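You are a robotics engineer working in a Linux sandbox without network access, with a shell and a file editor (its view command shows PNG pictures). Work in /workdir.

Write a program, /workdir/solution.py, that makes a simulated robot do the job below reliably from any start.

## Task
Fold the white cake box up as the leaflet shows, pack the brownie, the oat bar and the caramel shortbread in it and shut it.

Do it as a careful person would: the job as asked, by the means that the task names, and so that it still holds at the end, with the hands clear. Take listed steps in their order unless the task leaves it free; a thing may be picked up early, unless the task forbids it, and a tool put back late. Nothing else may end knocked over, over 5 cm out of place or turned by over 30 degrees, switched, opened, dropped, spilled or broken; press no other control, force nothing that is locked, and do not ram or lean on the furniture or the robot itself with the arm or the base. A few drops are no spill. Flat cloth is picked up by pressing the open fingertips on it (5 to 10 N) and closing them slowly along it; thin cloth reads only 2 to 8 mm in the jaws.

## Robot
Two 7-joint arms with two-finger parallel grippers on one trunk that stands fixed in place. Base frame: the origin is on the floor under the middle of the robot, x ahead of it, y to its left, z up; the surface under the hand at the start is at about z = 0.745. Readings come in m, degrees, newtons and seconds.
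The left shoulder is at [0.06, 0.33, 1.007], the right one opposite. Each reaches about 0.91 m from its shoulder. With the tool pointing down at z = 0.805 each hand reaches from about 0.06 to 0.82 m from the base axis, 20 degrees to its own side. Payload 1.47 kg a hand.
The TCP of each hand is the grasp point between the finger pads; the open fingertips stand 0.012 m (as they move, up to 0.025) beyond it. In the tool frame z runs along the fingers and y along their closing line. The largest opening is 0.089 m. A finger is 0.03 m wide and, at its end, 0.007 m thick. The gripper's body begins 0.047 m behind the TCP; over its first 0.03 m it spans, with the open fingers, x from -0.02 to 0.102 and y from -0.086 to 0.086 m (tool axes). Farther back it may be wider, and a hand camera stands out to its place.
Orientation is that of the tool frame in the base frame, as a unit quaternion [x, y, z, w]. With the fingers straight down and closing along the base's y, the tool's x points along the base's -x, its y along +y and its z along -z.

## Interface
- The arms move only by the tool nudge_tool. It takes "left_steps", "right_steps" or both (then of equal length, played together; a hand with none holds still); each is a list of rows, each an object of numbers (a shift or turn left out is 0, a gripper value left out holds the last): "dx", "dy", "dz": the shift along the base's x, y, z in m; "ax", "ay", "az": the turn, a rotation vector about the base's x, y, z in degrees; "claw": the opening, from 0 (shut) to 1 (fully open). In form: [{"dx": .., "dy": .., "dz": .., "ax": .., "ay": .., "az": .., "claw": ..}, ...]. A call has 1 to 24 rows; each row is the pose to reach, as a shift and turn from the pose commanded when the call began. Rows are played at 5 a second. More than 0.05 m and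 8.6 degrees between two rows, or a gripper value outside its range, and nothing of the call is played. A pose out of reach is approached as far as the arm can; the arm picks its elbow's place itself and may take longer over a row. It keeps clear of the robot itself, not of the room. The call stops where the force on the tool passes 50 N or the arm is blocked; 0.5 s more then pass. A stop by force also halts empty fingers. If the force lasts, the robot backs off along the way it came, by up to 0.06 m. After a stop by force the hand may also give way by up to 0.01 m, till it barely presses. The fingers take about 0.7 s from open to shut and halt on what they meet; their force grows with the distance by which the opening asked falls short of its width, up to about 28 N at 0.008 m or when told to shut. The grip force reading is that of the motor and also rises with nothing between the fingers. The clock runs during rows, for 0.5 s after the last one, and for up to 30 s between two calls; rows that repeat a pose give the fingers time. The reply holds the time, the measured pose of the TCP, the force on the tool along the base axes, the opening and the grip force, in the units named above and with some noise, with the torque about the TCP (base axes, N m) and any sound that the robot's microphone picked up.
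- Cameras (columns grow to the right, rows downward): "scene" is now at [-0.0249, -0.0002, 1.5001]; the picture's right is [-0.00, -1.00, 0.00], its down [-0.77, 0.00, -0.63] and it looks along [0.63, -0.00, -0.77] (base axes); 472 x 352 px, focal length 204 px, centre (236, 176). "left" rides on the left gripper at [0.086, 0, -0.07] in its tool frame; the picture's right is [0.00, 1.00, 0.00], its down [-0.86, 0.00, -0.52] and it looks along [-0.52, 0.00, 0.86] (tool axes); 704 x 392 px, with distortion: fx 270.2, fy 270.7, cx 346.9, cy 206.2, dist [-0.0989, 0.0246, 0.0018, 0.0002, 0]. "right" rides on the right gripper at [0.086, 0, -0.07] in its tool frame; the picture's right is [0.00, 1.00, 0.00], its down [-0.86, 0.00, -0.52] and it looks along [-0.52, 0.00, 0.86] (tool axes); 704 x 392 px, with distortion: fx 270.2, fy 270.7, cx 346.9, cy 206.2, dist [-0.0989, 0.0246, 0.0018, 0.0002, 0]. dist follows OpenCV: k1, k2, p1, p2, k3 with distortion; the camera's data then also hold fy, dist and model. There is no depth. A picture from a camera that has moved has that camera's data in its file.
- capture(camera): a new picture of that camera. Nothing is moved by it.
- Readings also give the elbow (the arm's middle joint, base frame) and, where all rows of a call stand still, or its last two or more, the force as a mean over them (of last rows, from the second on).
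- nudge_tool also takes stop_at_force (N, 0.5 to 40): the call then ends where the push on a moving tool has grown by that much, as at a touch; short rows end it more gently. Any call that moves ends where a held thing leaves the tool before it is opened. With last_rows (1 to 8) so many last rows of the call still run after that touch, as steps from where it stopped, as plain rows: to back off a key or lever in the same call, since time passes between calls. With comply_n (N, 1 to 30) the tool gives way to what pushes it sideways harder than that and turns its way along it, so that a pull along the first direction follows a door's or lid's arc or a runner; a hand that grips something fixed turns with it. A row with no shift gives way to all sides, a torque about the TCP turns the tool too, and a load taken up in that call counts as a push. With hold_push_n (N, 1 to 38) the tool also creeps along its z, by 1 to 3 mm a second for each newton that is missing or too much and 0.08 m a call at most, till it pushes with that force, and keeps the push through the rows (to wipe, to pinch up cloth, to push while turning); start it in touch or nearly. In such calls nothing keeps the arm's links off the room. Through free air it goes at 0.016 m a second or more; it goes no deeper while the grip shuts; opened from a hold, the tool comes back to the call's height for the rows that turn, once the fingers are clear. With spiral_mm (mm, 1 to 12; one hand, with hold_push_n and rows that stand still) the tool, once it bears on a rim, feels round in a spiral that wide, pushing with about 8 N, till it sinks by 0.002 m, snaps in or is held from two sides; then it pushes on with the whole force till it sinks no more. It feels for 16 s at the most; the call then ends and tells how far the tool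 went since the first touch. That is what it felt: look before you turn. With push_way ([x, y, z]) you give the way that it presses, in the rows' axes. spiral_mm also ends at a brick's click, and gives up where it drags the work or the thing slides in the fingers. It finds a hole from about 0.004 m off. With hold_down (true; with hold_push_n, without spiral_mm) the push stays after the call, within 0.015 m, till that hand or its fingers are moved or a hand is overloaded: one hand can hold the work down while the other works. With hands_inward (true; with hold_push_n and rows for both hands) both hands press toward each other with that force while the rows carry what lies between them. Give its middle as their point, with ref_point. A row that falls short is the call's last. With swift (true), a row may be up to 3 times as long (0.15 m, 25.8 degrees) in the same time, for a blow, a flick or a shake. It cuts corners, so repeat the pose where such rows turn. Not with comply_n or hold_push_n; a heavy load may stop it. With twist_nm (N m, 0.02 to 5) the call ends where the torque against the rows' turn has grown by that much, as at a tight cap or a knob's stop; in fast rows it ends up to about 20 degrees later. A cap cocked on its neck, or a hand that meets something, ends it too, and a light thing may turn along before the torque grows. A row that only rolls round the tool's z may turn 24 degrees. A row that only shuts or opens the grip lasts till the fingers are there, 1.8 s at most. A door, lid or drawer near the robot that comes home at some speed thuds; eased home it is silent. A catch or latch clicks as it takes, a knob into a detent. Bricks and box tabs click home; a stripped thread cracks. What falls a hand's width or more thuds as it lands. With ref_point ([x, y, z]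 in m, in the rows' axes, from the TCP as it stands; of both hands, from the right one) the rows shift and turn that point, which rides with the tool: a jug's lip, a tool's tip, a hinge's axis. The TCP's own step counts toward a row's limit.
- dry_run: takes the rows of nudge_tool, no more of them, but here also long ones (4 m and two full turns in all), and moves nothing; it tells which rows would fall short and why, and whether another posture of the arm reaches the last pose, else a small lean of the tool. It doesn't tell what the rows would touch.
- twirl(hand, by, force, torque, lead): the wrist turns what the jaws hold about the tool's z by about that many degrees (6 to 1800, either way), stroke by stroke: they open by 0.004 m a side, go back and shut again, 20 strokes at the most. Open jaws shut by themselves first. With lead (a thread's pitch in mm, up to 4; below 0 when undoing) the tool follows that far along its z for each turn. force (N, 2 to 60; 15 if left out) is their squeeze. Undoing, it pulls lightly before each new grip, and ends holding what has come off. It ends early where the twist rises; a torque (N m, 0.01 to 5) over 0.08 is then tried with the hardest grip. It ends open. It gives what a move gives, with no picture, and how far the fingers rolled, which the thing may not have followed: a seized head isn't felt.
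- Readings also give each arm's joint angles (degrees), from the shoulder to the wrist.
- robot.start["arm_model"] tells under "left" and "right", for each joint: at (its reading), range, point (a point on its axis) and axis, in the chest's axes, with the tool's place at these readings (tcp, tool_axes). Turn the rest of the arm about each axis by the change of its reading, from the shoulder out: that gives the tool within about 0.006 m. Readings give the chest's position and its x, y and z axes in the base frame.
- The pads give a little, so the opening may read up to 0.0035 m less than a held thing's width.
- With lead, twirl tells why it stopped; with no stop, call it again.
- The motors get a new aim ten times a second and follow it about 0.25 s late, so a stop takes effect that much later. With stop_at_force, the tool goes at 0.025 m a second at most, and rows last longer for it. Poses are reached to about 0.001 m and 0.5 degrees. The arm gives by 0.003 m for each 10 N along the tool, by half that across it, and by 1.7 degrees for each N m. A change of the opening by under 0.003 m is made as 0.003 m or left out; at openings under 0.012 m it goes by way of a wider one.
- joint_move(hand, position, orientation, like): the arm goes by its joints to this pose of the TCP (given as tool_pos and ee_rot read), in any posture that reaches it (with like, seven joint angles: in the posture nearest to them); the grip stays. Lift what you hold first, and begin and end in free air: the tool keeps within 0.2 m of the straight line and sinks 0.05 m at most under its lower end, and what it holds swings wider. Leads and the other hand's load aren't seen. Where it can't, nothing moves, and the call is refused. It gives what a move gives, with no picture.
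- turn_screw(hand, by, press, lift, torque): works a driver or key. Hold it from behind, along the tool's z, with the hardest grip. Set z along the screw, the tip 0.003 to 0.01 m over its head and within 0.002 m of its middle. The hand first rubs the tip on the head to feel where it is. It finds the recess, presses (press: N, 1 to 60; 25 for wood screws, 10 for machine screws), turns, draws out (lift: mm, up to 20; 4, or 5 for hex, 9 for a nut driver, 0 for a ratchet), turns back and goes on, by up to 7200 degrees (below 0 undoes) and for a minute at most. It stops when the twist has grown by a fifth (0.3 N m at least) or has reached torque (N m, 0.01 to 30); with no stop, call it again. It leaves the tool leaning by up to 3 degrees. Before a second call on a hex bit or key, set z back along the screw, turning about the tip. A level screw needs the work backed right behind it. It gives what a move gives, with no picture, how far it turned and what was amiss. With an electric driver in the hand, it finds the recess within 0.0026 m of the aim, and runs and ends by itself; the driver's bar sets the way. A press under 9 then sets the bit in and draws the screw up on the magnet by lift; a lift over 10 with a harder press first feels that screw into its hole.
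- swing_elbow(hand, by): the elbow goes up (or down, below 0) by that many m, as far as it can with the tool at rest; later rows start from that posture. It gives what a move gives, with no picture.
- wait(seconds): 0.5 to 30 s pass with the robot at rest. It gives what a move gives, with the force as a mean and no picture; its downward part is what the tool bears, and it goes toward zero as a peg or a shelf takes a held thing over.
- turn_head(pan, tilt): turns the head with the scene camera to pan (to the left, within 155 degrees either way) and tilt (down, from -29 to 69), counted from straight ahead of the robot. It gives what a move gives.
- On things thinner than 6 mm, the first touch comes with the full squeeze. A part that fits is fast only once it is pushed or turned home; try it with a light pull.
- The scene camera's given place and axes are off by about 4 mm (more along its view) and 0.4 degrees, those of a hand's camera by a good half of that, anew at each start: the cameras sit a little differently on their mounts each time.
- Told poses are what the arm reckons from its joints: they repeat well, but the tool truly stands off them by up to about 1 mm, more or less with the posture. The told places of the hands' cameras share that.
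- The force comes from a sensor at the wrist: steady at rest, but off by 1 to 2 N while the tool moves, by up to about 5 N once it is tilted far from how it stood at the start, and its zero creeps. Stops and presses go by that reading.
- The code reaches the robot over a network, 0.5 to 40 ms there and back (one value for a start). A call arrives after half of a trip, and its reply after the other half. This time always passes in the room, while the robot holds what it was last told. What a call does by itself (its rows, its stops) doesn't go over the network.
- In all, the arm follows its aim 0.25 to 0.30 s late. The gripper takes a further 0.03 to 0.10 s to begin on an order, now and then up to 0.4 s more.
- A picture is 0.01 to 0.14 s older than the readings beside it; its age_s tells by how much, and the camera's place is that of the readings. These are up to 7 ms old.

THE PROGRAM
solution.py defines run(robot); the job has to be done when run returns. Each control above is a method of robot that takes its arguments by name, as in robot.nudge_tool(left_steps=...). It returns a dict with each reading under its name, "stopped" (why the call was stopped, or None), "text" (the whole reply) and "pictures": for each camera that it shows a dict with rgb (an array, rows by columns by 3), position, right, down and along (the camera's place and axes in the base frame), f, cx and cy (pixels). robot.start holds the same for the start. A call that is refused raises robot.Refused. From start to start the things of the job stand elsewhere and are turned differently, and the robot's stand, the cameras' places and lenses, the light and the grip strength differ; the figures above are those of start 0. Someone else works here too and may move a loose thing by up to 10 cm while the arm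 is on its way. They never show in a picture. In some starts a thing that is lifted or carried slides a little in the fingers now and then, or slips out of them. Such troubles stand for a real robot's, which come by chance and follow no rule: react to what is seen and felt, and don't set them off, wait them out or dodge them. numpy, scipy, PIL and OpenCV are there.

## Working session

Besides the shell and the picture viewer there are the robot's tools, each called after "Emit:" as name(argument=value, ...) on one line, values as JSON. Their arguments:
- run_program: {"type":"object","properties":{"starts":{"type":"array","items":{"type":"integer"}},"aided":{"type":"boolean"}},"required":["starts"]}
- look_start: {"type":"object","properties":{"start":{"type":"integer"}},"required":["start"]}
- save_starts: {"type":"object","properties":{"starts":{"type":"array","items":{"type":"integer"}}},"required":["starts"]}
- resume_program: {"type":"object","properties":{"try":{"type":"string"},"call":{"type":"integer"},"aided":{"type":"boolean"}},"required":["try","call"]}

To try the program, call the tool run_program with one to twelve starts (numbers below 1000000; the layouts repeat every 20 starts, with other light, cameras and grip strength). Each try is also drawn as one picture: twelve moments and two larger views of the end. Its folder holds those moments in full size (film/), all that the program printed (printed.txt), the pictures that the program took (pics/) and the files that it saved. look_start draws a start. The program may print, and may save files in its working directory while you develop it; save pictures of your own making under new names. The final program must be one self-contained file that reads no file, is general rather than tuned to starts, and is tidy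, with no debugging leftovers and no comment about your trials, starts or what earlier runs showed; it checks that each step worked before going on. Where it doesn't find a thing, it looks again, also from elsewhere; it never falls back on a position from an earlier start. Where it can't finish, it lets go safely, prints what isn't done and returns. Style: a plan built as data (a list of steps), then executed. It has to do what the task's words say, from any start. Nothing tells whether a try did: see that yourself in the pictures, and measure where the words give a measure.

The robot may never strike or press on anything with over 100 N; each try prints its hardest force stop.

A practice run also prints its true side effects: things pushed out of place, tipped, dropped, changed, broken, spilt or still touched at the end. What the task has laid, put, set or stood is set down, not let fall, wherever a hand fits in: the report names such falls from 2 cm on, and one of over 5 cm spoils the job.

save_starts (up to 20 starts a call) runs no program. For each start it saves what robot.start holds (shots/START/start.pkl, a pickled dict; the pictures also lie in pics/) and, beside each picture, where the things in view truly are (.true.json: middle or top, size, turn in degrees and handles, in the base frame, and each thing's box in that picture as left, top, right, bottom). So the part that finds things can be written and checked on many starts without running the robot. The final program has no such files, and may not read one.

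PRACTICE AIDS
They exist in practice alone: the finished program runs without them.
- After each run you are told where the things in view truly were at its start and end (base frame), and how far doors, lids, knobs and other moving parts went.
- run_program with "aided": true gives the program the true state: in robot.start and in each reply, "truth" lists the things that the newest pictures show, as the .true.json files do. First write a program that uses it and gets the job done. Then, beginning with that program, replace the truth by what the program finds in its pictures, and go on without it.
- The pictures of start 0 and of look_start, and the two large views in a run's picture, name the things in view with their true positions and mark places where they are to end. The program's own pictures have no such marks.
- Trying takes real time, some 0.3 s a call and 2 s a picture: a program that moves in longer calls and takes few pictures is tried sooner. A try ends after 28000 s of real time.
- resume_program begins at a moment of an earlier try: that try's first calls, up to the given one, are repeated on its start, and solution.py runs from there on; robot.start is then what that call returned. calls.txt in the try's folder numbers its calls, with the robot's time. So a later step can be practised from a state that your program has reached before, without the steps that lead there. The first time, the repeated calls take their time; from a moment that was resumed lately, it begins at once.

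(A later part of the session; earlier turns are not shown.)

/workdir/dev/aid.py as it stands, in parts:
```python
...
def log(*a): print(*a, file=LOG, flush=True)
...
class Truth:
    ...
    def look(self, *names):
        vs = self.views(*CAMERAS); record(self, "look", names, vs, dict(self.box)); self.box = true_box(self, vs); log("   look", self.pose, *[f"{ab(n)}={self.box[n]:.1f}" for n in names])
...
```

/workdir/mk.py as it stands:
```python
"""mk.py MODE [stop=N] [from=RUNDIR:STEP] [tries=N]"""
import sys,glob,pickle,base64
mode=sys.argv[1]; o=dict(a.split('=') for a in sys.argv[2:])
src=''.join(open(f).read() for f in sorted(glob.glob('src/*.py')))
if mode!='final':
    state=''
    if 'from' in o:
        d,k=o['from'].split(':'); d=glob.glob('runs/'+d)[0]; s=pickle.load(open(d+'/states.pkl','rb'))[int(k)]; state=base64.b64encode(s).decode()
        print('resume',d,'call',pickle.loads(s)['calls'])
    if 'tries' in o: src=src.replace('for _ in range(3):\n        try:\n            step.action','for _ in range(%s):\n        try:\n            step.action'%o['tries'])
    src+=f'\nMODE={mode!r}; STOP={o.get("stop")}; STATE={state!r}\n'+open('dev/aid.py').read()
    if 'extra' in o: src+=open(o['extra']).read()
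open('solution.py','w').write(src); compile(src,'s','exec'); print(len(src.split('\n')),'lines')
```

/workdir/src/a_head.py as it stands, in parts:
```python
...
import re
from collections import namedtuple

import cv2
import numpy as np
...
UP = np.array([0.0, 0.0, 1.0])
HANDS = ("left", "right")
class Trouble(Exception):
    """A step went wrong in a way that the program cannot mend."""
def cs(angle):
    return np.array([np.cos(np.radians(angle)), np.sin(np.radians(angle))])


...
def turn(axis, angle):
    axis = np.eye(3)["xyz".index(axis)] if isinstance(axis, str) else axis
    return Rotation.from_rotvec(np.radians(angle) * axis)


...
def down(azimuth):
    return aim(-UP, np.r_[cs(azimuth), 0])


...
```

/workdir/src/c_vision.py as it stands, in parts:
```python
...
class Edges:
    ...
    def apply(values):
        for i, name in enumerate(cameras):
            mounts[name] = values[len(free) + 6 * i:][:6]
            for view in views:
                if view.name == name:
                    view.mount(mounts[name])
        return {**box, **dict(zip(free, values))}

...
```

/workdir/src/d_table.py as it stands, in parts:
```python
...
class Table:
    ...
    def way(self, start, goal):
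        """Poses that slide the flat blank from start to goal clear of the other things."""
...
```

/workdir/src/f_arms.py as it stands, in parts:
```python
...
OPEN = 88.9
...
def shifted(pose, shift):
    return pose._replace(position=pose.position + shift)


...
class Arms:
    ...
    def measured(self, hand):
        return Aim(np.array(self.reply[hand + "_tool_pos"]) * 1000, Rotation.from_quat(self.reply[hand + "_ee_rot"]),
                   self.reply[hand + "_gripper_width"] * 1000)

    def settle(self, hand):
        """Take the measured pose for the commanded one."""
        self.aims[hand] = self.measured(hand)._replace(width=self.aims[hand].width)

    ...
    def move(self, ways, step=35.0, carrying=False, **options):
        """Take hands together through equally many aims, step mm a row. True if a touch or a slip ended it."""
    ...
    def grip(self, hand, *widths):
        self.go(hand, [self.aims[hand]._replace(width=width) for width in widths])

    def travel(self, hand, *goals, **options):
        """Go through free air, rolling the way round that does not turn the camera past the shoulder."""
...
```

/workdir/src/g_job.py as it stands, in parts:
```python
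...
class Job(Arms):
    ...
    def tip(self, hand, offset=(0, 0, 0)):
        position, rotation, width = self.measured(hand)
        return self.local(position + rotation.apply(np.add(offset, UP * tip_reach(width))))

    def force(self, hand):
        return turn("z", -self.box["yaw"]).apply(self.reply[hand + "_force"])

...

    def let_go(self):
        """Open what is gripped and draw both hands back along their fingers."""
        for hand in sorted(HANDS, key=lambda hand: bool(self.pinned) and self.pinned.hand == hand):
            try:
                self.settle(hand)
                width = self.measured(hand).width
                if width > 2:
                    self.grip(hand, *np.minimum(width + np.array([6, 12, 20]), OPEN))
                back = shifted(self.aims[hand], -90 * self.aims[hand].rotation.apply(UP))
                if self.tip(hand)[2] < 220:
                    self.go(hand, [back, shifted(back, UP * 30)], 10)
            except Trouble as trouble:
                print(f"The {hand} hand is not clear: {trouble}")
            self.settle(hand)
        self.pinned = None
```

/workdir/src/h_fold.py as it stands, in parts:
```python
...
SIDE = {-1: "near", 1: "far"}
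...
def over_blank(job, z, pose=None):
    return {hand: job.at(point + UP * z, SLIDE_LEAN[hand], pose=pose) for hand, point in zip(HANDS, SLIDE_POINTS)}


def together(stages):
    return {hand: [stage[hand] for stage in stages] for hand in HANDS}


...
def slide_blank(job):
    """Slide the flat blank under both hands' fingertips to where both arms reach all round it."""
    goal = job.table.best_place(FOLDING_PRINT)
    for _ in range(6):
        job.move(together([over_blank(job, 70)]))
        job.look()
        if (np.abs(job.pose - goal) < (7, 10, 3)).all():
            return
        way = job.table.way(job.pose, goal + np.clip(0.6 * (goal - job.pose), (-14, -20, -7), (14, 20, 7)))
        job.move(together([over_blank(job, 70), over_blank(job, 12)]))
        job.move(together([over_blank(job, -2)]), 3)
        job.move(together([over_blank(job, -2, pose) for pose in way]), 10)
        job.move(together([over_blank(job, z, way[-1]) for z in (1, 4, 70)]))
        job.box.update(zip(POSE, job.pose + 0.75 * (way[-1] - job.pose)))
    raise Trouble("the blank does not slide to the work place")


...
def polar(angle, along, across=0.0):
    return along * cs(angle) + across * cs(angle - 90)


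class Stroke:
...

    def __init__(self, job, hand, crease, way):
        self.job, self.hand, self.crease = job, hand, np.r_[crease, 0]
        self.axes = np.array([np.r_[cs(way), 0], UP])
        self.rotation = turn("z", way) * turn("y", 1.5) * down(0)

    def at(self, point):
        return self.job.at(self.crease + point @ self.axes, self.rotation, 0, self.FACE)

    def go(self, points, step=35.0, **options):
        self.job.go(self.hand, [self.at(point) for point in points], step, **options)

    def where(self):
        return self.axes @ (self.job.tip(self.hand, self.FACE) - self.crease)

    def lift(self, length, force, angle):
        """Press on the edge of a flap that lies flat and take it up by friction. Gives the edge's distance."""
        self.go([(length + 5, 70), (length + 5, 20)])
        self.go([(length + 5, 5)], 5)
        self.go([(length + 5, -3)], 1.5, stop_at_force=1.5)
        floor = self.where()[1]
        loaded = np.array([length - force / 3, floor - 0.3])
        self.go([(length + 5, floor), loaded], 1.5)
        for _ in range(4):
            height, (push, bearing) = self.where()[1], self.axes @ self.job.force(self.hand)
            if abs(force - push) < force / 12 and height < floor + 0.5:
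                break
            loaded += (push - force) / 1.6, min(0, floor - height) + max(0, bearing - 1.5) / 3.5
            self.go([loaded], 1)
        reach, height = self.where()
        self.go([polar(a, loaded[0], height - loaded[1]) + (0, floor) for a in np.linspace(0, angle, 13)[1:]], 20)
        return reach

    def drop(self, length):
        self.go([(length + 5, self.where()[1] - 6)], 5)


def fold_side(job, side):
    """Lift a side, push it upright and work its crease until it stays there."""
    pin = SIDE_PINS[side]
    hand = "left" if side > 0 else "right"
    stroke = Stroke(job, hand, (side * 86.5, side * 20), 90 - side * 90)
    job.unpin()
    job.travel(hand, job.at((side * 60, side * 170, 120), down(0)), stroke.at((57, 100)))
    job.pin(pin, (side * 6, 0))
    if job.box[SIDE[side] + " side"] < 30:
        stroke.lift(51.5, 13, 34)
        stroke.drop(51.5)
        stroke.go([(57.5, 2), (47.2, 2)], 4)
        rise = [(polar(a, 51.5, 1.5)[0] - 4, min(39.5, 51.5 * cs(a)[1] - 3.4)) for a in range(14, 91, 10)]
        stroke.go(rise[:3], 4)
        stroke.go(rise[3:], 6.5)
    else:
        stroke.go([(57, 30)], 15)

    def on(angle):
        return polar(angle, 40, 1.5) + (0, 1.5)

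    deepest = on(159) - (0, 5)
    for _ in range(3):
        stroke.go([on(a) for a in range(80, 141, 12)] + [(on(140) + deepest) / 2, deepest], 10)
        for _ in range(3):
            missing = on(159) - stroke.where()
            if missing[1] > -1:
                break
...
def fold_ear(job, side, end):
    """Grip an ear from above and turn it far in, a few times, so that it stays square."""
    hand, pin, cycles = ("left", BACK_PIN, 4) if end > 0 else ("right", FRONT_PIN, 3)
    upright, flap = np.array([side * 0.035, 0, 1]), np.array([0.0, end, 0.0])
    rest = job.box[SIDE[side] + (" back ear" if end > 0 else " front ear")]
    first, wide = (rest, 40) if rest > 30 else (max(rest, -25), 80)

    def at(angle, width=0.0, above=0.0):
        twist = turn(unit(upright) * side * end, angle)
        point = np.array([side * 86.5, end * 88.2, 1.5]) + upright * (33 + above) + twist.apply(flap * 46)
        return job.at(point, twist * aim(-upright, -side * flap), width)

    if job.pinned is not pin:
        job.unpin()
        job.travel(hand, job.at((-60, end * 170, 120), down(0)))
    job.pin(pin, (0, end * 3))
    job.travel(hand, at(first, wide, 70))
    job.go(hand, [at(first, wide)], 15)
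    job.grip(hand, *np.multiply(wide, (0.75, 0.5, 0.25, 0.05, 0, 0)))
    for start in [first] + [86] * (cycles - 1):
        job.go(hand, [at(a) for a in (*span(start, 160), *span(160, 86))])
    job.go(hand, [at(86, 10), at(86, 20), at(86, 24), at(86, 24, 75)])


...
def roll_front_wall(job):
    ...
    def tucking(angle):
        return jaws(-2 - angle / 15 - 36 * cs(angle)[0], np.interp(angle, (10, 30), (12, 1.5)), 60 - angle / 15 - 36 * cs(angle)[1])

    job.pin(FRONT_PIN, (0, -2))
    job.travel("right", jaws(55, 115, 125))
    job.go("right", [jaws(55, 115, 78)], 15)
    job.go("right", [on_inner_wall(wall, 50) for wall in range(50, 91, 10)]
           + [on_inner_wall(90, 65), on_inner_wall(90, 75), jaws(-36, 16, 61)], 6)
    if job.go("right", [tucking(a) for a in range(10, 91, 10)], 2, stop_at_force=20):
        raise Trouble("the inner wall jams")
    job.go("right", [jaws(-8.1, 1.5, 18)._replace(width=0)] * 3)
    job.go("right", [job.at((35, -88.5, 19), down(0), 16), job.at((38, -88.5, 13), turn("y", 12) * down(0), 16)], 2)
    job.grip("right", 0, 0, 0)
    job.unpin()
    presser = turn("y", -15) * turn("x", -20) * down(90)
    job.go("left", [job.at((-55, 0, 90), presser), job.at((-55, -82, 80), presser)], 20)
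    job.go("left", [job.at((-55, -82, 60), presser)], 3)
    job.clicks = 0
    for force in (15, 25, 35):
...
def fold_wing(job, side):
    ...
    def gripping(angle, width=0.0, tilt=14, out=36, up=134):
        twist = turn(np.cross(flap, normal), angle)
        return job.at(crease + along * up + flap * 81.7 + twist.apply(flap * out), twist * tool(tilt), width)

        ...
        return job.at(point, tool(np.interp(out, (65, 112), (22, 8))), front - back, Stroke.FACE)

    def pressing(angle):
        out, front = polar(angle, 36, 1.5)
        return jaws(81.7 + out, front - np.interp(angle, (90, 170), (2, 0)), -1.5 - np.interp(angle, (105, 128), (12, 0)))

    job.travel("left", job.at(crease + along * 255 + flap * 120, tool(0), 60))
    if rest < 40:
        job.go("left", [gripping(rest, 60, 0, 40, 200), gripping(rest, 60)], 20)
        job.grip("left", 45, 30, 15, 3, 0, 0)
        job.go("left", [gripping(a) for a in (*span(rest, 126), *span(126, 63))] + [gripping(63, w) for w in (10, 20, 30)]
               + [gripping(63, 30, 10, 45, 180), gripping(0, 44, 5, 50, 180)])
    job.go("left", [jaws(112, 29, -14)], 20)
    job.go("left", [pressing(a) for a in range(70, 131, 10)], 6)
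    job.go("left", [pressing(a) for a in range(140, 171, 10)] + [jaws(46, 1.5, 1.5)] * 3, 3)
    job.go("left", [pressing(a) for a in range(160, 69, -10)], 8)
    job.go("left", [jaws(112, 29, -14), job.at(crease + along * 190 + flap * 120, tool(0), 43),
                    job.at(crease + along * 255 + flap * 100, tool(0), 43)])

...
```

```bash
cd /workdir; python3 - <<'E'
import re
p='src/h_fold.py'; s=open(p).read()
s=s.replace('''        job.move(together([over_blank(job, -2)]), 3)
        job.move(together([over_blank(job, -2, pose) for pose in way]), 10)
        job.move(together([over_blank(job, z, way[-1]) for z in (1, 4, 70)]))
''','''        job.move(together([over_blank(job, -2)]), 3)
        job.move(together([over_blank(job, -2, pose) for pose in [job.pose] * 3 + list(way)]), 10, hold_push_n=11, push_way=[0, 0, -1])
        job.move(together([over_blank(job, z, way[-1]) for z in (1, 4, 8, 70)]))
        for hand in HANDS:
            job.settle(hand)
''')
a=s.index('    def __init__(self, job, hand, crease, way):'); b=s.index('    def drop(self')
s=s[:a]+'''    def __init__(self, job, hand, crease, way):
        self.job, self.hand, self.crease = job, hand, np.r_[crease, 0]
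        self.axes = np.array([np.r_[cs(way), 0], UP])
        self.rotation = turn("z", way) * turn("y", 1.5) * down(0)

    def at(self, point):
        return self.job.at(self.crease + point @ self.axes, self.rotation, 0, self.FACE)

    def go(self, points, step=35.0, **options):
        self.job.go(self.hand, [self.at(point) for point in points], step, **options)

    def where(self):
        return self.axes @ (self.job.tip(self.hand, self.FACE) - self.crease)

    def felt(self):
        return self.axes @ self.job.force(self.hand)

    def lift(self, length, force, angle):
        """Press on the edge of a flap that lies flat and take it up by friction. Gives the edge's distance."""
        for attempt in range(3):
            self.go([(length + 6, 70), (length + 6, 20)])
            if self.job.go(self.hand, [self.at((length + 6, 5))], 5, stop_at_force=8):
                raise Trouble("something lies beside the flap")
            self.go([(length + 6, -3.5)] * 2, 2)
            floor = self.where()[1]
            loaded = np.array([length - force / 2.5, floor - 0.8])
            self.go([(length + 6, floor), (length, floor - 0.3), loaded], 1.5)
            for _ in range(6):
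                height, (push, bearing) = self.where()[1], self.felt()
                if abs(force - push) < force / 10 and height < floor + 0.5:
                    break
                loaded += np.clip((push - force) / 1.6, -5, 5), min(0, floor - height) + max(0, bearing - 2) / 3.5
                self.go([loaded], 1)
            reach, height = self.where()
            self.go([polar(a, loaded[0], height - loaded[1]) + (0, floor) for a in np.linspace(0, angle, 13)[1:]], 20)
            if np.linalg.norm(self.felt()) > 3:
                return reach
            self.go([self.where() + (0, 50)])
            self.job.look()
            force *= 1.08
        raise Trouble("the flap slips off the fingers")

'''+s[b:]
s=s.replace('''        stroke.go(rise[:3], 4)
        stroke.go(rise[3:], 6.5)
    else:
        stroke.go([(57, 30)], 15)
''','''        stroke.go(rise[:3], 4)
    else:
        rise = [(47, 30), (20, 38), (-5, 39.5)]
        stroke.go([(57, 30)], 15)
    stroke.rotation = turn("x", -side * 10) * stroke.rotation
    stroke.go(rise[-5:], 6.5)
''')
s=s.replace('''    job.go(hand, [at(first, wide)], 15)
    job.grip(hand, *np.multiply(wide, (0.75, 0.5, 0.25, 0.05, 0, 0)))
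''','''    job.go(hand, [at(first, wide * share) for share in (1, 0.75, 0.5, 0.25, 0.05, 0, 0)], 15)
''')
s=s.replace('''    if job.go("right", [tucking(a) for a in range(10, 91, 10)], 2, stop_at_force=20):
        raise Trouble("the inner wall jams")
''','''    for angles in (range(10, 51, 10), range(60, 91, 10)):
        job.go("right", [tucking(a) for a in angles], 2)
        if np.linalg.norm(job.force("right")) > 22:
            raise Trouble("the inner wall jams")
''')
s=s.replace('''        job.go("left", [gripping(rest, 60, 0, 40, 200), gripping(rest, 60)], 20)
        job.grip("left", 45, 30, 15, 3, 0, 0)
''','''        job.go("left", [gripping(rest, 60, 0, 40, 200)] + [gripping(rest, width) for width in (60, 45, 30, 15, 3, 0, 0)], 20)
''')
s=s.replace('''    job.travel(hand, job.at((side * 60, side * 170, 120), down(0)), stroke.at((57, 100)))
''','''    job.travel(hand, job.at((side * 60, side * 170, 120), stroke.rotation), stroke.at((57, 100)))
''')
open(p,'w').write(s)
p='src/g_job.py'; s=open(p).read()
a=s.index('    def let_go')
s=s[:a]+'''    def let_go(self):
        """Open what is gripped and draw both hands back along their fingers, the one that holds down last."""
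        hands = sorted(HANDS, key=lambda hand: bool(self.pinned) and self.pinned.hand == hand)
        self.pinned = None
        for hand in hands * 2:
            self.settle(hand)
            if self.tip(hand)[2] < 95:
                self.draw_back(hand)

    def draw_back(self, hand):
        with suppress(Trouble):
            width = self.measured(hand).width
            if width > 2:
                self.grip(hand, *np.minimum(width + np.array([6, 12, 20]), OPEN))
            back = shifted(self.aims[hand], -90 * self.aims[hand].rotation.apply(UP))
            self.go(hand, [back, shifted(back, UP * 30)], 10)
        self.settle(hand)
'''
s=s.replace("if self.tip(hand)[2] < 95:","if self.tip(hand)[2] < 95 or self.measured(hand).width < 6 < self.reply[hand + '_grasp_force'] and False:") if False else s
open(p,'w').write(s)
p='src/a_head.py'; s=open(p).read()
s=s.replace("from collections import namedtuple\n","from collections import namedtuple\nfrom contextlib import suppress\n")
open(p,'w').write(s)
E
grep -n "rise" src/h_fold.py
```

```text
137:        rise = [(polar(a, 51.5, 1.5)[0] - 4, min(39.5, 51.5 * cs(a)[1] - 3.4)) for a in range(14, 91, 10)]
138:        stroke.go(rise[:3], 4)
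140:        rise = [(47, 30), (20, 38), (-5, 39.5)]
143:    stroke.go(rise[-5:], 6.5)
```

```bash
cd /workdir; python3 - <<'E'
p='src/h_fold.py'; s=open(p).read()
a=s.index('    if job.box[SIDE[side] + " side"] < 30:'); b=s.index('    def on(angle):\n        return polar(angle, 40')
s=s[:a]+'''    rise = [(polar(a, 51.5, 1.5)[0] - 4, min(39.5, 51.5 * cs(a)[1] - 3.4)) for a in range(14, 91, 10)]
    if job.box[SIDE[side] + " side"] < 30:
        stroke.lift(51.5, 13, 34)
        stroke.drop(51.5)
        stroke.go([(57.5, 2), (47.2, 2)] + rise[:3], 4)
    else:
        stroke.go([(57, 25), rise[2]], 15)
    stroke.rotation = turn("x", -side * 10) * stroke.rotation
    stroke.go(rise[3:], 6.5)

'''+s[b:]
open(p,'w').write(s)
p='src/g_job.py'; s=open(p).read()
s=s.replace('''        for hand in hands * 2:
            self.settle(hand)
            if self.tip(hand)[2] < 95:
''','''        for hand, low in zip(hands * 2, (240, 240, 90, 90)):
            self.settle(hand)
            if self.tip(hand)[2] < low:
''')
open(p,'w').write(s)
E
python3 mk.py truth tries=2
```

```text
1246 lines
```

Emit:
run_program(starts=[0,17,8], aided=true)

```text
start 0: the program ran to its end; ended at 661 s after 403 calls; force stops 1, the hardest at 50 N; side effects: none; picture: runs/056_start0/film.png
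truly, at the start (base frame, m): white cake box middle [0.584, 0.096, 0.746], turned 20.0 degrees; brownie middle [0.57, -0.277, 0.765], turned -58.0 degrees; white cake box inside top [0.583, 0.098, 0.748], turned 20.0 degrees; oat bar middle [0.65, -0.235, 0.764], turned -65.0 degrees; caramel shortbread middle [0.73, -0.193, 0.764], turned -60.0 degrees; white cake box left back ear middle [0.439, 0.168, 0.746], turned to 0.0 degrees (shut 90.0, open 0.0); white cake box left side middle [0.478, 0.058, 0.746], turned to 0.0 degrees (shut 90.0, open 0.0); serving slate middle [0.65, -0.235, 0.749], turned -62.0 degrees; white cake box left lid wing middle [0.409, 0.28, 0.746], turned to 0.0 degrees (shut 90.0, open 0.0); white cake box back wall middle [0.544, 0.206, 0.746], turned to -0.0 degrees (shut 90.0, open 0.0); white cake box left front ear middle [0.518, -0.053, 0.746], turned to -0.0 degrees (shut 90.0, open 0.0); white cake box lid middle [0.506, 0.312, 0.746], turned to 0.0 degrees (shut 90.0, open 0.0); white cake box inner wall middle [0.643, -0.068, 0.746], turned to 0.0 degrees (shut 90.0, open 0.0); white cake box wall top middle [0.633, -0.041, 0.746], turned to -0.0 degrees (shut 90.0, open 0.0); white cake box front wall middle [0.624, -0.014, 0.746], turned to -0.0 degrees (shut 90.0, open 0.0)
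truly, at the end (base frame, m): white cake box middle [0.465, 0.129, 0.746], turned 5.0 degrees; brownie middle [0.57, -0.277, 0.765], turned -58.0 degrees; white cake box inside top [0.465, 0.13, 0.748], turned 5.0 degrees; oat bar middle [0.65, -0.235, 0.764], turned -65.0 degrees; caramel shortbread middle [0.73, -0.193, 0.764], turned -60.0 degrees; white cake box lid flap middle [0.442, 0.421, 0.884], turned to -0.9 degrees (shut 90.0, open 0.0); white cake box wall top middle [0.472, 0.04, 0.798], turned to 81.3 degrees (shut 90.0, open 0.0); white cake box left lid wing middle [0.352, 0.323, 0.832], turned to 38.8 degrees (shut 90.0, open 0.0); white cake box inner wall middle [0.472, 0.044, 0.773], turned to 97.8 degrees (shut 90.0, open 0.0); white cake box front wall middle [0.472, 0.037, 0.772], turned to 89.5 degrees (shut 90.0, open 0.0); white cake box left front ear middle [0.414, 0.036, 0.773], turned to 89.6 degrees (shut 90.0, open 0.0); white cake box lid middle [0.449, 0.335, 0.82], turned to 11.4 degrees (shut 90.0, open 0.0); white cake box left side middle [0.378, 0.122, 0.772], turned to 88.8 degrees (shut 90.0, open 0.0); white cake box right side middle [0.552, 0.135, 0.772], turned to 88.8 degrees (shut 90.0, open 0.0); white cake box right lid wing middle [0.531, 0.332, 0.838], turned to 90.0 degrees (shut 90.0, open 0.0); white cake box left back ear middle [0.399, 0.214, 0.773], turned to 85.6 degrees (shut 90.0, open 0.0)
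truly, parts that move: white cake box left back ear turns from 90 (shut) to 0 (open) degrees: 0 at the start, -78.2 to 156.8 on the way, 85.6 at the end; white cake box left side turns from 90 (shut) to 0 (open) degrees: 0 at the start, -0.7 to 161.2 on the way, 88.8 at the end; white cake box left lid wing turns from 90 (shut) to 0 (open) degrees: 0 at the start, 0 to 81 on the way, 38.8 at the end; white cake box back wall turns from 90 (shut) to 0 (open) degrees: -0 at the start, -0.9 to 69.6 on the way, 25.3 at the end; white cake box left front ear turns from 90 (shut) to 0 (open) degrees: -0 at the start, -78.2 to 157.1 on the way, 89.6 at the end; white cake box lid turns from 90 (shut) to 0 (open) degrees: 0 at the start, -0.3 to 40 on the way, 11.4 at the end; white cake box inner wall turns from 90 (shut) to 0 (open) degrees: 0 at the start, 0 to 126.1 on the way, 97.8 at the end; white cake box wall top turns from 90 (shut) to 0 (open) degrees: -0 at the start, -0 to 83.4 on the way, 81.3 at the end
fold the far side up: stopped in row 9 (right hand): the force on the tool passed its limit at 50 N (the readings are from after the stop); the commanded pose is now the measured one
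fold the near wing: the robot refused a move: row 1 steps farther than a row can; nothing moved
fold the near wing: a pose is out of reach
FAILED 14 fold the near wing

start 17: the program ran to its end; ended at 596 s after 360 calls; force stops 0; side effects: none; picture: runs/056_start17/film.png
truly, at the start (base frame, m): white cake box middle [0.475, 0.294, 0.746], turned -2.0 degrees; brownie middle [0.709, -0.081, 0.765], turned 134.0 degrees; white cake box inside top [0.475, 0.295, 0.748], turned -2.0 degrees; oat bar middle [0.64, -0.139, 0.764], turned 127.0 degrees; caramel shortbread middle [0.571, -0.196, 0.764], turned 132.0 degrees; white cake box front wall middle [0.471, 0.176, 0.746], turned to -0.0 degrees (shut 90.0, open 0.0); white cake box left front ear middle [0.359, 0.18, 0.746], turned to -0.0 degrees (shut 90.0, open 0.0); white cake box wall top middle [0.47, 0.148, 0.746], turned to -0.0 degrees (shut 90.0, open 0.0); white cake box inner wall middle [0.469, 0.119, 0.746], turned to 0.0 degrees (shut 90.0, open 0.0); white cake box left side middle [0.362, 0.297, 0.746], turned to 0.0 degrees (shut 90.0, open 0.0); white cake box right front ear middle [0.583, 0.173, 0.746], turned to -0.0 degrees (shut 90.0, open 0.0); serving slate middle [0.64, -0.139, 0.749], turned 130.0 degrees; white cake box right side middle [0.587, 0.29, 0.746], turned to 0.0 degrees (shut 90.0, open 0.0); white cake box back wall middle [0.478, 0.411, 0.746], turned to -0.0 degrees (shut 90.0, open 0.0); white cake box left back ear middle [0.366, 0.414, 0.746], turned to 0.0 degrees (shut 90.0, open 0.0); white cake box right back ear middle [0.59, 0.407, 0.746], turned to 0.0 degrees (shut 90.0, open 0.0)
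truly, at the end (base frame, m): white cake box middle [0.451, 0.142, 0.746], turned 3.0 degrees; brownie middle [0.709, -0.081, 0.765], turned 134.0 degrees; white cake box inside top [0.451, 0.144, 0.748], turned 3.0 degrees; oat bar middle [0.64, -0.139, 0.764], turned 127.0 degrees; caramel shortbread middle [0.571, -0.196, 0.764], turned 132.0 degrees; white cake box lid flap middle [0.436, 0.442, 0.875], turned to -0.7 degrees (shut 90.0, open 0.0); white cake box left lid wing middle [0.345, 0.343, 0.828], turned to 43.1 degrees (shut 90.0, open 0.0); white cake box lid middle [0.441, 0.352, 0.815], turned to 10.4 degrees (shut 90.0, open 0.0); white cake box wall top middle [0.456, 0.054, 0.798], turned to 79.5 degrees (shut 90.0, open 0.0); white cake box right lid wing middle [0.523, 0.348, 0.834], turned to 90.2 degrees (shut 90.0, open 0.0); white cake box inner wall middle [0.456, 0.058, 0.774], turned to 99.6 degrees (shut 90.0, open 0.0); white cake box front wall middle [0.456, 0.051, 0.772], turned to 89.5 degrees (shut 90.0, open 0.0); white cake box left front ear middle [0.398, 0.051, 0.773], turned to 89.6 degrees (shut 90.0, open 0.0); white cake box left side middle [0.364, 0.138, 0.772], turned to 88.7 degrees (shut 90.0, open 0.0); white cake box right side middle [0.538, 0.147, 0.772], turned to 88.7 degrees (shut 90.0, open 0.0); white cake box left back ear middle [0.388, 0.23, 0.773], turned to 85.6 degrees (shut 90.0, open 0.0)
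truly, parts that move: white cake box front wall turns from 90 (shut) to 0 (open) degrees: -0 at the start, -0.2 to 90.6 on the way, 89.5 at the end; white cake box left front ear turns from 90 (shut) to 0 (open) degrees: -0 at the start, -78.9 to 156.9 on the way, 89.6 at the end; white cake box wall top turns from 90 (shut) to 0 (open) degrees: -0 at the start, -0 to 81.4 on the way, 79.5 at the end; white cake box inner wall turns from 90 (shut) to 0 (open) degrees: 0 at the start, 0 to 123.9 on the way, 99.6 at the end; white cake box left side turns from 90 (shut) to 0 (open) degrees: 0 at the start, 0 to 161.4 on the way, 88.7 at the end; white cake box right front ear turns from 90 (shut) to 0 (open) degrees: -0 at the start, -75.9 to 91.2 on the way, 89.6 at the end; white cake box right side turns from 90 (shut) to 0 (open) degrees: 0 at the start, 0 to 160.5 on the way, 88.7 at the end; white cake box back wall turns from 90 (shut) to 0 (open) degrees: -0 at the start, -1 to 65.6 on the way, 23.5 at the end
fold the near wing: a pose is out of reach
fold the near wing: a pose is out of reach
FAILED 14 fold the near wing

start 8: the program ran to its end; ended at 470 s after 287 calls; force stops 0; side effects: none; picture: runs/056_start8/film.png
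truly, at the start (base frame, m): white cake box middle [0.456, 0.067, 0.746], turned 45.0 degrees; brownie middle [0.434, -0.2, 0.765], turned -140.0 degrees; white cake box inside top [0.455, 0.068, 0.748], turned 45.0 degrees; oat bar middle [0.487, -0.273, 0.764], turned -147.0 degrees; caramel shortbread middle [0.54, -0.345, 0.764], turned -142.0 degrees; serving slate middle [0.487, -0.273, 0.749], turned -144.0 degrees; white cake box back wall middle [0.374, 0.15, 0.746], turned to -0.0 degrees (shut 90.0, open 0.0); white cake box right side middle [0.536, 0.146, 0.746], turned to -0.0 degrees (shut 90.0, open 0.0); white cake box right back ear middle [0.454, 0.229, 0.746], turned to 0.0 degrees (shut 90.0, open 0.0); white cake box left side middle [0.377, -0.012, 0.746], turned to 0.0 degrees (shut 90.0, open 0.0); white cake box front wall middle [0.539, -0.017, 0.746], turned to -0.0 degrees (shut 90.0, open 0.0); white cake box left back ear middle [0.295, 0.071, 0.746], turned to 0.0 degrees (shut 90.0, open 0.0); white cake box right front ear middle [0.619, 0.062, 0.746], turned to -0.0 degrees (shut 90.0, open 0.0); white cake box wall top middle [0.559, -0.037, 0.746], turned to -0.0 degrees (shut 90.0, open 0.0); white cake box left front ear middle [0.459, -0.095, 0.746], turned to -0.0 degrees (shut 90.0, open 0.0); white cake box lid middle [0.295, 0.23, 0.746], turned to -0.0 degrees (shut 90.0, open 0.0)
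truly, at the end (base frame, m): white cake box middle [0.408, 0.145, 0.747], turned 5.0 degrees; brownie middle [0.434, -0.2, 0.765], turned -140.0 degrees; white cake box inside top [0.408, 0.146, 0.748], turned 5.0 degrees; oat bar middle [0.487, -0.273, 0.764], turned -147.0 degrees; caramel shortbread middle [0.54, -0.345, 0.764], turned -142.0 degrees; white cake box right front ear middle [0.475, 0.059, 0.774], turned to 84.6 degrees (shut 90.0, open 0.0); white cake box right side middle [0.496, 0.152, 0.772], turned to 85.5 degrees (shut 90.0, open 0.0); white cake box inner wall middle [0.422, -0.02, 0.778], turned to 32.9 degrees (shut 90.0, open 0.0); white cake box left back ear middle [0.295, 0.246, 0.772], turned to -39.5 degrees (shut 90.0, open 0.0); white cake box wall top middle [0.42, 0.0, 0.758], turned to 2.9 degrees (shut 90.0, open 0.0); white cake box left front ear middle [0.358, 0.046, 0.772], turned to 78.5 degrees (shut 90.0, open 0.0); white cake box front wall middle [0.418, 0.028, 0.752], turned to 12.1 degrees (shut 90.0, open 0.0); white cake box left lid wing middle [0.288, 0.368, 0.747], turned to 0.2 degrees (shut 90.0, open 0.0); white cake box left side middle [0.322, 0.138, 0.772], turned to 89.8 degrees (shut 90.0, open 0.0); white cake box back wall middle [0.399, 0.261, 0.747], turned to -0.1 degrees (shut 90.0, open 0.0); white cake box lid middle [0.39, 0.373, 0.746], turned to 0.1 degrees (shut 90.0, open 0.0)
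truly, parts that move: white cake box back wall turns from 90 (shut) to 0 (open) degrees: -0 at the start, -0.6 to 0.3 on the way, -0.1 at the end; white cake box right side turns from 90 (shut) to 0 (open) degrees: -0 at the start, -0 to 160.8 on the way, 85.5 at the end; white cake box right back ear turns from 90 (shut) to 0 (open) degrees: 0 at the start, -77.1 to 0.2 on the way, -39.6 at the end; white cake box left side turns from 90 (shut) to 0 (open) degrees: 0 at the start, 0 to 161.3 on the way, 89.8 at the end; white cake box front wall turns from 90 (shut) to 0 (open) degrees: -0 at the start, -0.2 to 90.5 on the way, 12.1 at the end; white cake box left back ear turns from 90 (shut) to 0 (open) degrees: 0 at the start, -78.5 to 0.1 on the way, -39.5 at the end; white cake box right front ear turns from 90 (shut) to 0 (open) degrees: -0 at the start, -77.2 to 90.6 on the way, 84.6 at the end; white cake box wall top turns from 90 (shut) to 0 (open) degrees: -0 at the start, -0 to 16.3 on the way, 2.9 at the end
roll the front wall over the ears: the tabs have not clicked home
roll the front wall over the ears: the tabs have not clicked home
FAILED 7 roll the front wall over the ears
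```

```bash
cd /workdir; cat > lg.sh <<'E'
#!/bin/bash
# lg.sh RUN_start STEP [head] [cols]
awk -v s="$2" '/^== /{on=($2==s)} on' runs/$1/log.txt | sed 's/stopped in row \([0-9]*\) ([a-z]* hand): the force on the tool changed.*/TOUCH\1/; s/out of reach, approached as far as the arm can/OOR/; s/   */ /g; s/\[ /[/g; s/w0.0\/2[0-9] //g; s/ |\[0 0 [12]\] t0//' | cut -c1-${4:-170} | head -${3:-80}
E
chmod +x lg.sh; ./lg.sh 056_start0 2 12 220; ./lg.sh 056_start0 14 30 250; ./lg.sh 056_start17 14 16 250
```

```text
== 2 fold the far side up (after call 33)
 34 41s L [158.9 19.8 99.3] F[0.1 0.1 0.1] j7=19
 35 44s R [1.3 -14.5 100. ] F[0.1 -0.2 0.1] j7=116
 look [482.4 149.4 0.3]
 39 46s R [0.5 -14.6 69.5] F[-0.2 0.2 0.1] j7=114
 40 49s R [1.7 -15. 8.1] F[-0.1 -0.7 1.6] j7=111
 41 50s R [4.3 -12.3 7.5] F[-6.9 -7.2 26.4] j7=110 |[2 3 1] t0
 42 52s R [4.3 -12.3 7.7] F[-3.7 -1. 26. ] j7=110 |[2 3 1] t0
 43 53s R [4.2 -12.3 7.7] F[-5.4 -0.6 26.5] j7=109 |[2 3 1] t0
 look [484.3 151.6 0.4]
 47 54s L [159.1 18.9 20.7] F[-0. -0.3 0.2] j7=20
 48 56s L [159.3 19.5 4.6] F[-0. -0.1 0.3] j7=20
== 14 fold the near wing (after call 363)
 364 602s R [0.4 25.1 3.2] F[-2.3 0.4 29. ] j7=30
 365 603s R [0.4 25.1 3.3] F[1.3 1.6 28.7] j7=30
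 366 605s R [0.5 25. 3.3] F[2.9 0.8 28.6] j7=31
 look [476.3 155.2 4.7]
 370 610s L [-87.9 331. 189.4] F[0.4 -0.2 0.5] w56.4/0 j7=97
 371 612s L [-119.6 332. 188.5] F[0.4 0.1 0.4] w59.6/0 j7=121
 372 620s L [-117.9 239.7 110.8] F[-0.3 -0.3 0.3] w3.2/6 j7=115
 373 625s L [-87. 216.9 137.4] F[-0.7 -0. -0.1] w3.7/6 j7=175 nWg=81 BW=29 left hand OOR: row 22 (row 22: the arm would meet the robot's body; short by 0.003 m and 4.0 degrees)
!!!! fold the near wing: the robot refused a move: row 1 steps farther than a row can; nothing moved
 374 626s L [-86.6 216.4 137.3] F[-2.4 -0.6 -0.3] w24.4/2 j7=175 nWg=66
 375 629s L [-89.8 269.1 239.9] F[0.1 -0.3 0.2] w23.9/0 j7=168 nWg=39 lid=9
 376 632s R [-11.1 -26.1 87.1] F[0.8 0.1 0.1] j7=28 BW=26 lid=11 |[-9 -15 1] t0
 377 635s R [-11.9 -69. 196.8] F[0.6 0.3 -0.2] j7=23 |[-9 -15 1] t0
 look [469.4 139.7 4.5] nWg=38.8
 381 636s R [0.2 25.3 99.7] F[1.2 0.5 0. ] j7=33
 look [469.4 139.7 4.5]
 385 637s R [-0.5 25.8 70.4] F[0.5 0.8 0.7] j7=33
 386 641s R [-0.5 25.3 6.6] F[0.4 0.5 0.2] j7=33
 387 642s R [1.9 28.2 3.2] F[-7. -8.4 29.7] j7=32 |[3 3 1] t0
 388 644s R [1.9 28.1 3.3] F[3.1 2.9 27.9] j7=31 |[3 3 1] t0
 389 645s R [1.9 28.2 3.3] F[1.2 -0.9 30. ] j7=31 |[3 3 1] t0
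 390 647s R [1.9 28.1 3.3] F[3.4 1.3 28.6] j7=31 |[3 3 1] t0
 look [471.8 142.8 4.7]
 394 648s L [-85.7 283.3 237.9] F[0.2 -0.5 0.2] w23.9/0 j7=175 left hand OOR: row 2 (row 2: the arm would meet the robot's body; short by 0.002 m and 5.0 degrees)
!!!! fold the near wing: a pose is out of reach
 395 650s L [-85.9 283.7 238.8] F[0.2 -0.4 0. ] w43.9/0 j7=175
 396 652s L [-88.1 337.1 312. ] F[0.1 -0.2 0. ] w43.9/0 j7=176 left hand OOR: row 10 (row 10: the arm would meet the robot's body; short by 0.01 m and 0.0 degrees)
 397 655s R [-12.4 -25.5 88.6] F[0.7 0.2 0. ] j7=28 BW=25 |[-8 -13 1] t0
 398 658s R [-13.1 -68. 197.6] F[0.5 0.6 0.2] j7=22 |[-8 -13 1] t0
== 14 fold the near wing (after call 322)
 323 540s R [1.1 26.2 3.8] F[-3.1 -0.1 28.9] j7=26
 324 541s R [1.1 26.2 4. ] F[1.8 2.7 27.7] j7=26
 325 542s R [1.2 26.2 4. ] F[1.7 -0.5 29.9] j7=26
 326 544s R [1.2 26.2 4. ] F[3.2 0.4 29.3] j7=26
 look [462.3 169.8 3.4]
 330 550s L [-89.3 336.9 181.5] F[0.1 -0.2 -0.6] w56.4/0 j7=91
 331 551s L [-120.9 338.1 180. ] F[0.3 -0. -0.9] w59.2/0 j7=115
 332 559s L [-118.4 243.5 106.3] F[-0.7 2.4 1.2] w2.8/8 j7=112
 333 565s L [-82.7 221.3 133.9] F[-1.4 0.1 -1.1] w3.2/8 j7=175 lid=11 nWg=89 left hand OOR: row 24 (row 24: the arm would meet the robot's body; short by 0.004 m and 5.0 degrees)
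!!!! fold the near wing: a pose is out of reach
 334 566s L [-83. 220.9 133.8] F[-1.9 0. -0.7] w23.6/1 j7=175 BW=27 nWg=74
 335 569s L [-83.1 275.6 235.3] F[0.3 -0.1 -0.7] w23.6/0 j7=170 lid=8 nWg=43
 336 572s R [-10.9 -26.1 86.2] F[1. -0.3 -0.1] j7=25 BW=24 lid=10 |[-8 -14 1] t0
 337 575s R [-11. -68.4 196.8] F[1. 0. -0.1] j7=23 |[-8 -14 1] t0
 look [455.3 155.3 3.1] nWg=43.2
```

```bash
cd /workdir; for k in 4 5 6; do ./lg.sh 056_start8 $k 40; done;  ./lg.sh 056_start8 7 30
```

```text
== 4 fold the near front ear in (after call 130)
 131 195s L [-11.1 15.1 92.4] F[0. 0.1 0.1] j7=83 |[-6 1 2] t0
 132 200s R [-66.2 -153.4 118.2] F[0.1 -0. 0.2] j7=23 |[-6 1 2] t0
 133 201s R [-60. -170.5 119.4] F[0.3 0.1 0.2] j7=41 |[-6 1 2] t0
 134 202s L [0.2 60.8 101. ] F[0.2 -0.1 0. ] j7=78 |[-6 1 2] t0
 look [408. 147.9 3.6]
 138 203s L [0.6 59.7 71.1] F[0.4 -0.1 0.2] j7=75
 139 207s L [0.5 60.4 8.1] F[0. 0.1 2.2] j7=65
 140 208s L [0.8 60.4 7.5] F[-8.1 0.8 24.9] j7=65
 141 210s L [0.8 60.3 7.6] F[-1.2 2.3 22.6] j7=64
 look [408.3 147.9 3.5]
 145 214s R [-109.7 -129.3 104.1] F[0.1 0.3 0.1] w80.4/0 j7=168
 146 217s R [-107.4 -129.2 34.3] F[0.8 0.2 -0.1] w2.7/25 j7=172 nS=88 nFE=-25
 147 222s R [-45.4 -105.9 36.4] F[-1.4 -0.1 1.9] w3.2/25 j7=80 nFE=68
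 148 228s R [-69.8 -46.4 35.7] F[1.8 -1.9 2.6] w3.6/26 j7=5 nFE=157
 149 230s R [-41.9 -91.5 36.8] F[0.9 0.9 -0.2] w3.2/25 j7=64 nFE=86
 150 235s R [-41.8 -91.6 36.7] F[1.3 -1.3 1.8] w3.2/25 j7=63 |[1 0 1] t0
 151 239s R [-41.7 -91.8 36.8] F[1.2 -1.3 2.5] w3.2/25 j7=64 |[1 0 1] t0
 152 242s R [-44.1 -91.7 110.6] F[0.3 -0. 0.3] w24.0/0 j7=59 nFE=84 |[1 0 1] t0
 look [408.6 147.6 3.5] nFE=84.5
== 5 fold the far front ear in (after call 155)
 156 244s L [0.5 60.3 7.5] F[-2.3 2.1 25.4] j7=64
 157 245s L [0.5 60.3 7.5] F[-0.4 3.5 24.2] j7=64
 look [408.6 147.6 3.5]
 161 250s R [109.6 -129.3 104. ] F[-0.1 0. 0.2] w79.6/0 j7=-66
 162 263s R [107.8 -130.6 34. ] F[0.9 -2.6 0.7] w3.2/3 j7=-64 fS=88 |[0 -1 1] t0
 163 268s R [45.6 -105.7 36.6] F[1.4 0. -1. ] w3.2/3 j7=26 |[0 -1 1] t0
 164 274s R [70.5 -45.4 35.4] F[-3.3 -3.6 1.5] w4.8/4 j7=113 fS=85 |[0 -1 1] t0
 165 276s R [41.5 -91.3 36.8] F[0.2 -0. -0.5] w3.2/3 j7=44 fS=87 |[0 -1 1] t0
 166 281s R [41.7 -91.4 36.5] F[-0.1 -0.1 0. ] w3.2/3 j7=45 |[0 -1 1] t0
 167 285s R [41.7 -91.2 36.8] F[-0.6 -0.2 1.3] w3.2/3 j7=44 |[0 -1 1] t0
 168 287s R [44.1 -91.7 110.9] F[0. 0. -0.2] w24.5/0 j7=42 |[0 -1 1] t0
 look [408.6 147.1 3.4] fFE=84.5
== 6 raise the front wall (after call 171)
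 172 289s L [0.5 60.1 7.4] F[-0.6 1.4 24.2] j7=64 fFE=84
 173 291s L [0.5 60. 7.4] F[-0.4 3.5 24.2] j7=65
 look [408.6 146.9 3.4]
 177 294s R [0.2 -219.9 109.9] F[0.2 0.1 0. ] j7=120
 look [408.6 146.9 3.4]
 181 296s R [-0.3 -220.9 19.2] F[0.1 -0. 0. ] j7=122
 182 297s R [0.2 -220.6 5.3] F[0.2 0.1 -0.2] j7=122
 183 299s R [0.1 -220.6 0. ] F[-2.4 -1.6 8.5] j7=123
 184 301s R [-0.2 -213.1 0.1] F[-1.5 -5.5 4.6] j7=124
 185 303s R [-0.1 -213. 0. ] F[-2.6 -9.6 4.2] j7=124
 186 304s R [-0. -213. 0.] F[-0.7 -10.9 2.3] j7=125
 187 307s R [0.6 -186.9 44.7] F[-5.3 -10.6 13.5] j7=126 WT=9 IW=53 |[0 1 1] t0
 188 309s R [-0.5 -219.7 39. ] F[0.1 0.2 0. ] j7=121 WT=1 IW=23 |[0 1 1] t0
 189 312s R [-0.1 -210.2 1.5] F[0. 0.3 -0.1] j7=124 |[0 1 1] t0
 190 316s R [0.2 -97. 91.3] F[1.3 -1.3 1.8] j7=135 nS=87 FW=71 fFE=87 WT=12 nFE=87 IW=46
 191 318s R [-0.1 -61.4 62.7] F[0.3 -1.2 2.6] j7=140 FW=90 fFE=90 WT=16 nFE=90 IW=70
 192 322s R [-0. -161.7 130.2] F[0.1 -0. 0. ] j7=127 FW=46 fFE=84 WT=4 nFE=84 IW=33
 look [409. 147.4 3.7] FW=45.7 WT=3.8 IW=33.3
== 7 roll the front wall over the ears (after call 195)
 196 323s L [0.2 59.9 7.5] F[-0.5 3.7 24.3] j7=65
 197 325s L [0.2 59.9 7.5] F[1.1 3.2 23.2] j7=64
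 198 326s L [0.2 59.8 7.5] F[-0.9 1.7 24.5] j7=64
 look [409. 147.4 3.7]
 202 330s R [35.1 -176. 125.1] F[0.2 0.1 0. ] w60.0/0 j7=37
 203 331s R [34.7 -176.9 79.6] F[1. -1. 2.3] w60.4/0 j7=38 FW=28 WT=8 IW=51
 204 336s R [35.2 -81.3 61.4] F[0.2 -0.1 0. ] w51.7/0 j7=49 FW=35 WT=3 IW=33
 205 340s R [34.8 -77.8 29.4] F[0.2 -0. 0.1] w29.6/0 j7=50 fFE=87
 206 343s R [35.1 -88. 19.1] F[0.5 -0. 0.1] w8.8/0 j7=49
 207 344s R [34.8 -88.2 18.9] F[0.5 0.2 0.9] w2.7/25 j7=49 fFE=90
 208 346s R [37.4 -88.1 14. ] F[-0.2 0.4 0.3] w16.0/0 j7=42 fFE=84
 209 348s R [38.2 -88.2 14.4] F[-0.8 0.5 0.2] w2.7/25 j7=42 fFE=90
 210 350s L [-7.4 59.3 96.6] F[-0.3 -0.1 0. ] j7=78
 211 353s L [-54.1 -81.1 80.2] F[-0.1 0.2 0.2] w0.0/19 j7=91
 212 355s L [-54.4 -81.5 59.3] F[-0.1 0.2 0.3] j7=84
 213 356s L [-51.6 -83.6 46.8] F[-0.4 1.6 14.3] j7=70 nS=90 FW=17 nFE=81
 214 358s L [-51.3 -83.5 46.7] F[-0.2 0.7 14.8] j7=68 FW=15
 215 359s L [-49.7 -83.8 45.6] F[-0.3 2.8 25.9] j7=61 nS=92 FW=0
 216 361s L [-49.7 -83.6 45.6] F[-0.5 -0.1 24.5] w0.0/19 j7=60
 217 362s L [-49.7 -84. 45.3] F[-3.3 2.5 34.8] w0.0/19 j7=54
 218 364s L [-49.6 -83.7 45.3] F[1.9 0.3 35.6] w0.0/19 j7=50
 219 366s L [-49.7 -83.7 45.3] F[0.5 0.4 34.4] w0.0/19 j7=51 |[-1 0 2] t0
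 220 367s R [38.2 -88.2 14.4] F[1.4 0.3 0.3] w2.7/9 j7=42 |[-1 0 2] t0
 221 368s R [37.8 -88.2 13.8] F[0.1 0.1 0.2] w6.0/0 j7=42 fFE=89 |[-1 0 2] t0
 222 370s R [37.6 -88.2 13.9] F[0. 0.2 0.3] w8.0/0 j7=42 fFE=88 |[-1 0 2] t0
 223 371s R [38. -88.4 14.3] F[-1.2 0.5 0.5] w2.7/25 j7=42 fFE=90 |[-1 0 2] t0
 224 372s R [38. -88.4 14.3] F[0.7 0.5 0.3] w3.2/8 j7=41 |[-1 0 2] t0
 225 374s R [38.3 -88.5 13.8] F[0. 0.1 0.3] w6.0/0 j7=41 fFE=89 |[-1 0 2] t0
 226 375s R [38. -88.6 13.9] F[0. 0.1 0.5] w8.0/0 j7=41 fFE=88 |[-1 0 2] t0
```

```bash
cd /workdir; ./lg.sh 056_start0 2 40 200 | tail -n +13 | head -16; grep -n "def wing" -A48 dev/steps.py | cut -c1-200 | head -80
```

```text
 49 57s L [159.4 19.1 0.2] F[-3.7 1.1 6.5] j7=20
 50 60s L [152.2 19.1 2.2] F[7.8 -0.9 0. ] j7=20 fS=2
 51 62s L [152.1 19.3 2.5] F[12.4 -1.6 0.3] j7=21
 52 63s L [152.2 19.5 0.7] F[11.8 -1.2 0.9] j7=20 fS=0
 53 66s L [139.6 19.5 20. ] F[-0. -0.2 -0.3] j7=20 |[-1 0 1] t0
 54 67s L [140.1 20.2 70. ] F[-0.2 -0.1 -0.1] j7=20 |[-1 0 1] t0
 look [483.4 152.1 0.9]
 58 69s L [159.7 19.2 19.7] F[-0.1 -0.2 0.1] j7=19 |[1 0 1] t0
 59 70s L [159.4 19.7 4.8] F[-0.1 -0.2 -0.1] j7=20 |[1 0 1] t0
 60 72s L [159.4 19.4 0.3] F[-3.7 1.3 7.8] j7=20 |[1 0 1] t0
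 61 74s L [152.6 19.6 1.3] F[8.5 -1. 0. ] j7=20 |[1 0 1] t0
 62 76s L [151.8 20.2 2.6] F[14. -1.1 -0.3] j7=20 fS=2
 63 77s L [151.9 20. 0.8] F[12.8 -0.3 0.7] j7=20 fS=0
 64 80s L [139. 19.9 21.1] F[-0.1 -0.2 -0.1] j7=20
 65 81s L [139.5 19.5 70.9] F[-0.2 -0.2 0.1] j7=19
 look [482.8 152.1 1.2]
109:def wing(g,h,sx,cycles=1):
110-    g.show=('BW','lid','LF','LLW' if sx<0 else 'RLW'); flap=np.array([sx,0,0.])
111-    o,e,n=lid_frame(g.A['back wall'],g.A['lid'])
112-    tool=lambda tilt:aim(-(e*cs(tilt)[0]+flap*cs(tilt)[1]),flap)
113-    def at(a,w,grip):
114-        tilt,rad,s0=grip; T=R.from_rotvec(np.cross(flap,n)*np.radians(a))
115-        return g.P(o+e*s0+flap*81.7+T.apply(flap*rad),T*tool(tilt),w)
116-    arc=lambda a,b,grip:[at(x,0,grip) for x in np.linspace(a,b,int(abs(b-a)/8)+2)[1:]]
117-    A=(14,36,134)
118-    g.go(**{h:[at(0,60,(0,40,200)),at(0,60,A)]})
119-    g.go(**{h:[at(0,60*k,A) for k in(.75,.5,.25,.05,0,0)]}); g.say('gripped',h)
120-    g.go(**{h:arc(0,126,A)}); g.say('twist',h)
121-    g.go(**{h:arc(126,63,A)+[at(63,w,A) for w in(10,20,30)]+[at(63,30,(10,45,180)),at(0,44,(5,50,180))]}); g.snap(h); g.snap('scene'); g.say('off',h)
122-    def jaws(x,front,back,s=141):
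123-        return g.P(o+e*s+flap*x+n*(front+back)/2,tool(np.interp(x,(65,112),(22,8))),max(0,front-back),(-15,0,0))
124-    def on(a): return jaws(81.7+36*cs(a)[0]+1.5*cs(a)[1],36*cs(a)[1]-1.5*cs(a)[0]-np.interp(a,(90,170),(2,0)),-1.5-np.interp(a,(105,128),(12,0)))
125-    g.go(**{h:[jaws(112,29,-14)]}); g.say('beside',h); g.snap(h)
126-    for c in range(cycles):
127-        g.go(**{h:[on(a) for a in range(70,131,10)]},step=6); g.say('130',h)
128-        g.go(**{h:[on(a) for a in (140,150,160,170)]+[jaws(46,1.5,1.5)]*3},step=3); g.say('pinch',h)
129-        g.go(**{h:[on(a) for a in range(160,69,-10)]},step=8)
130-    g.go(**{h:[jaws(112,29,-14),g.P(o+e*190+flap*120,tool(0),43),g.P(o+e*245+flap*100,tool(-5),43)]}); g.say('free',h)
131-def push_lid(g,b,l,s,el,off=0):
132-    o,e,n=lid_frame(b,l)
133-    return g.P(o+e*s-n*(1.5+off),rot('x',el-90)*down(0),0,(0,7,0))
134-def tuck_at(g,bw,lam,tuck,w,rad=22,pull=0):
135-    o,e,n=lid_frame(bw,lam); t=e*cs(tuck)[0]+n*cs(tuck)[1]
136-    return g.P(o+e*(174+pull)+t*rad,aim(-t,[1,0,0]),w)
```

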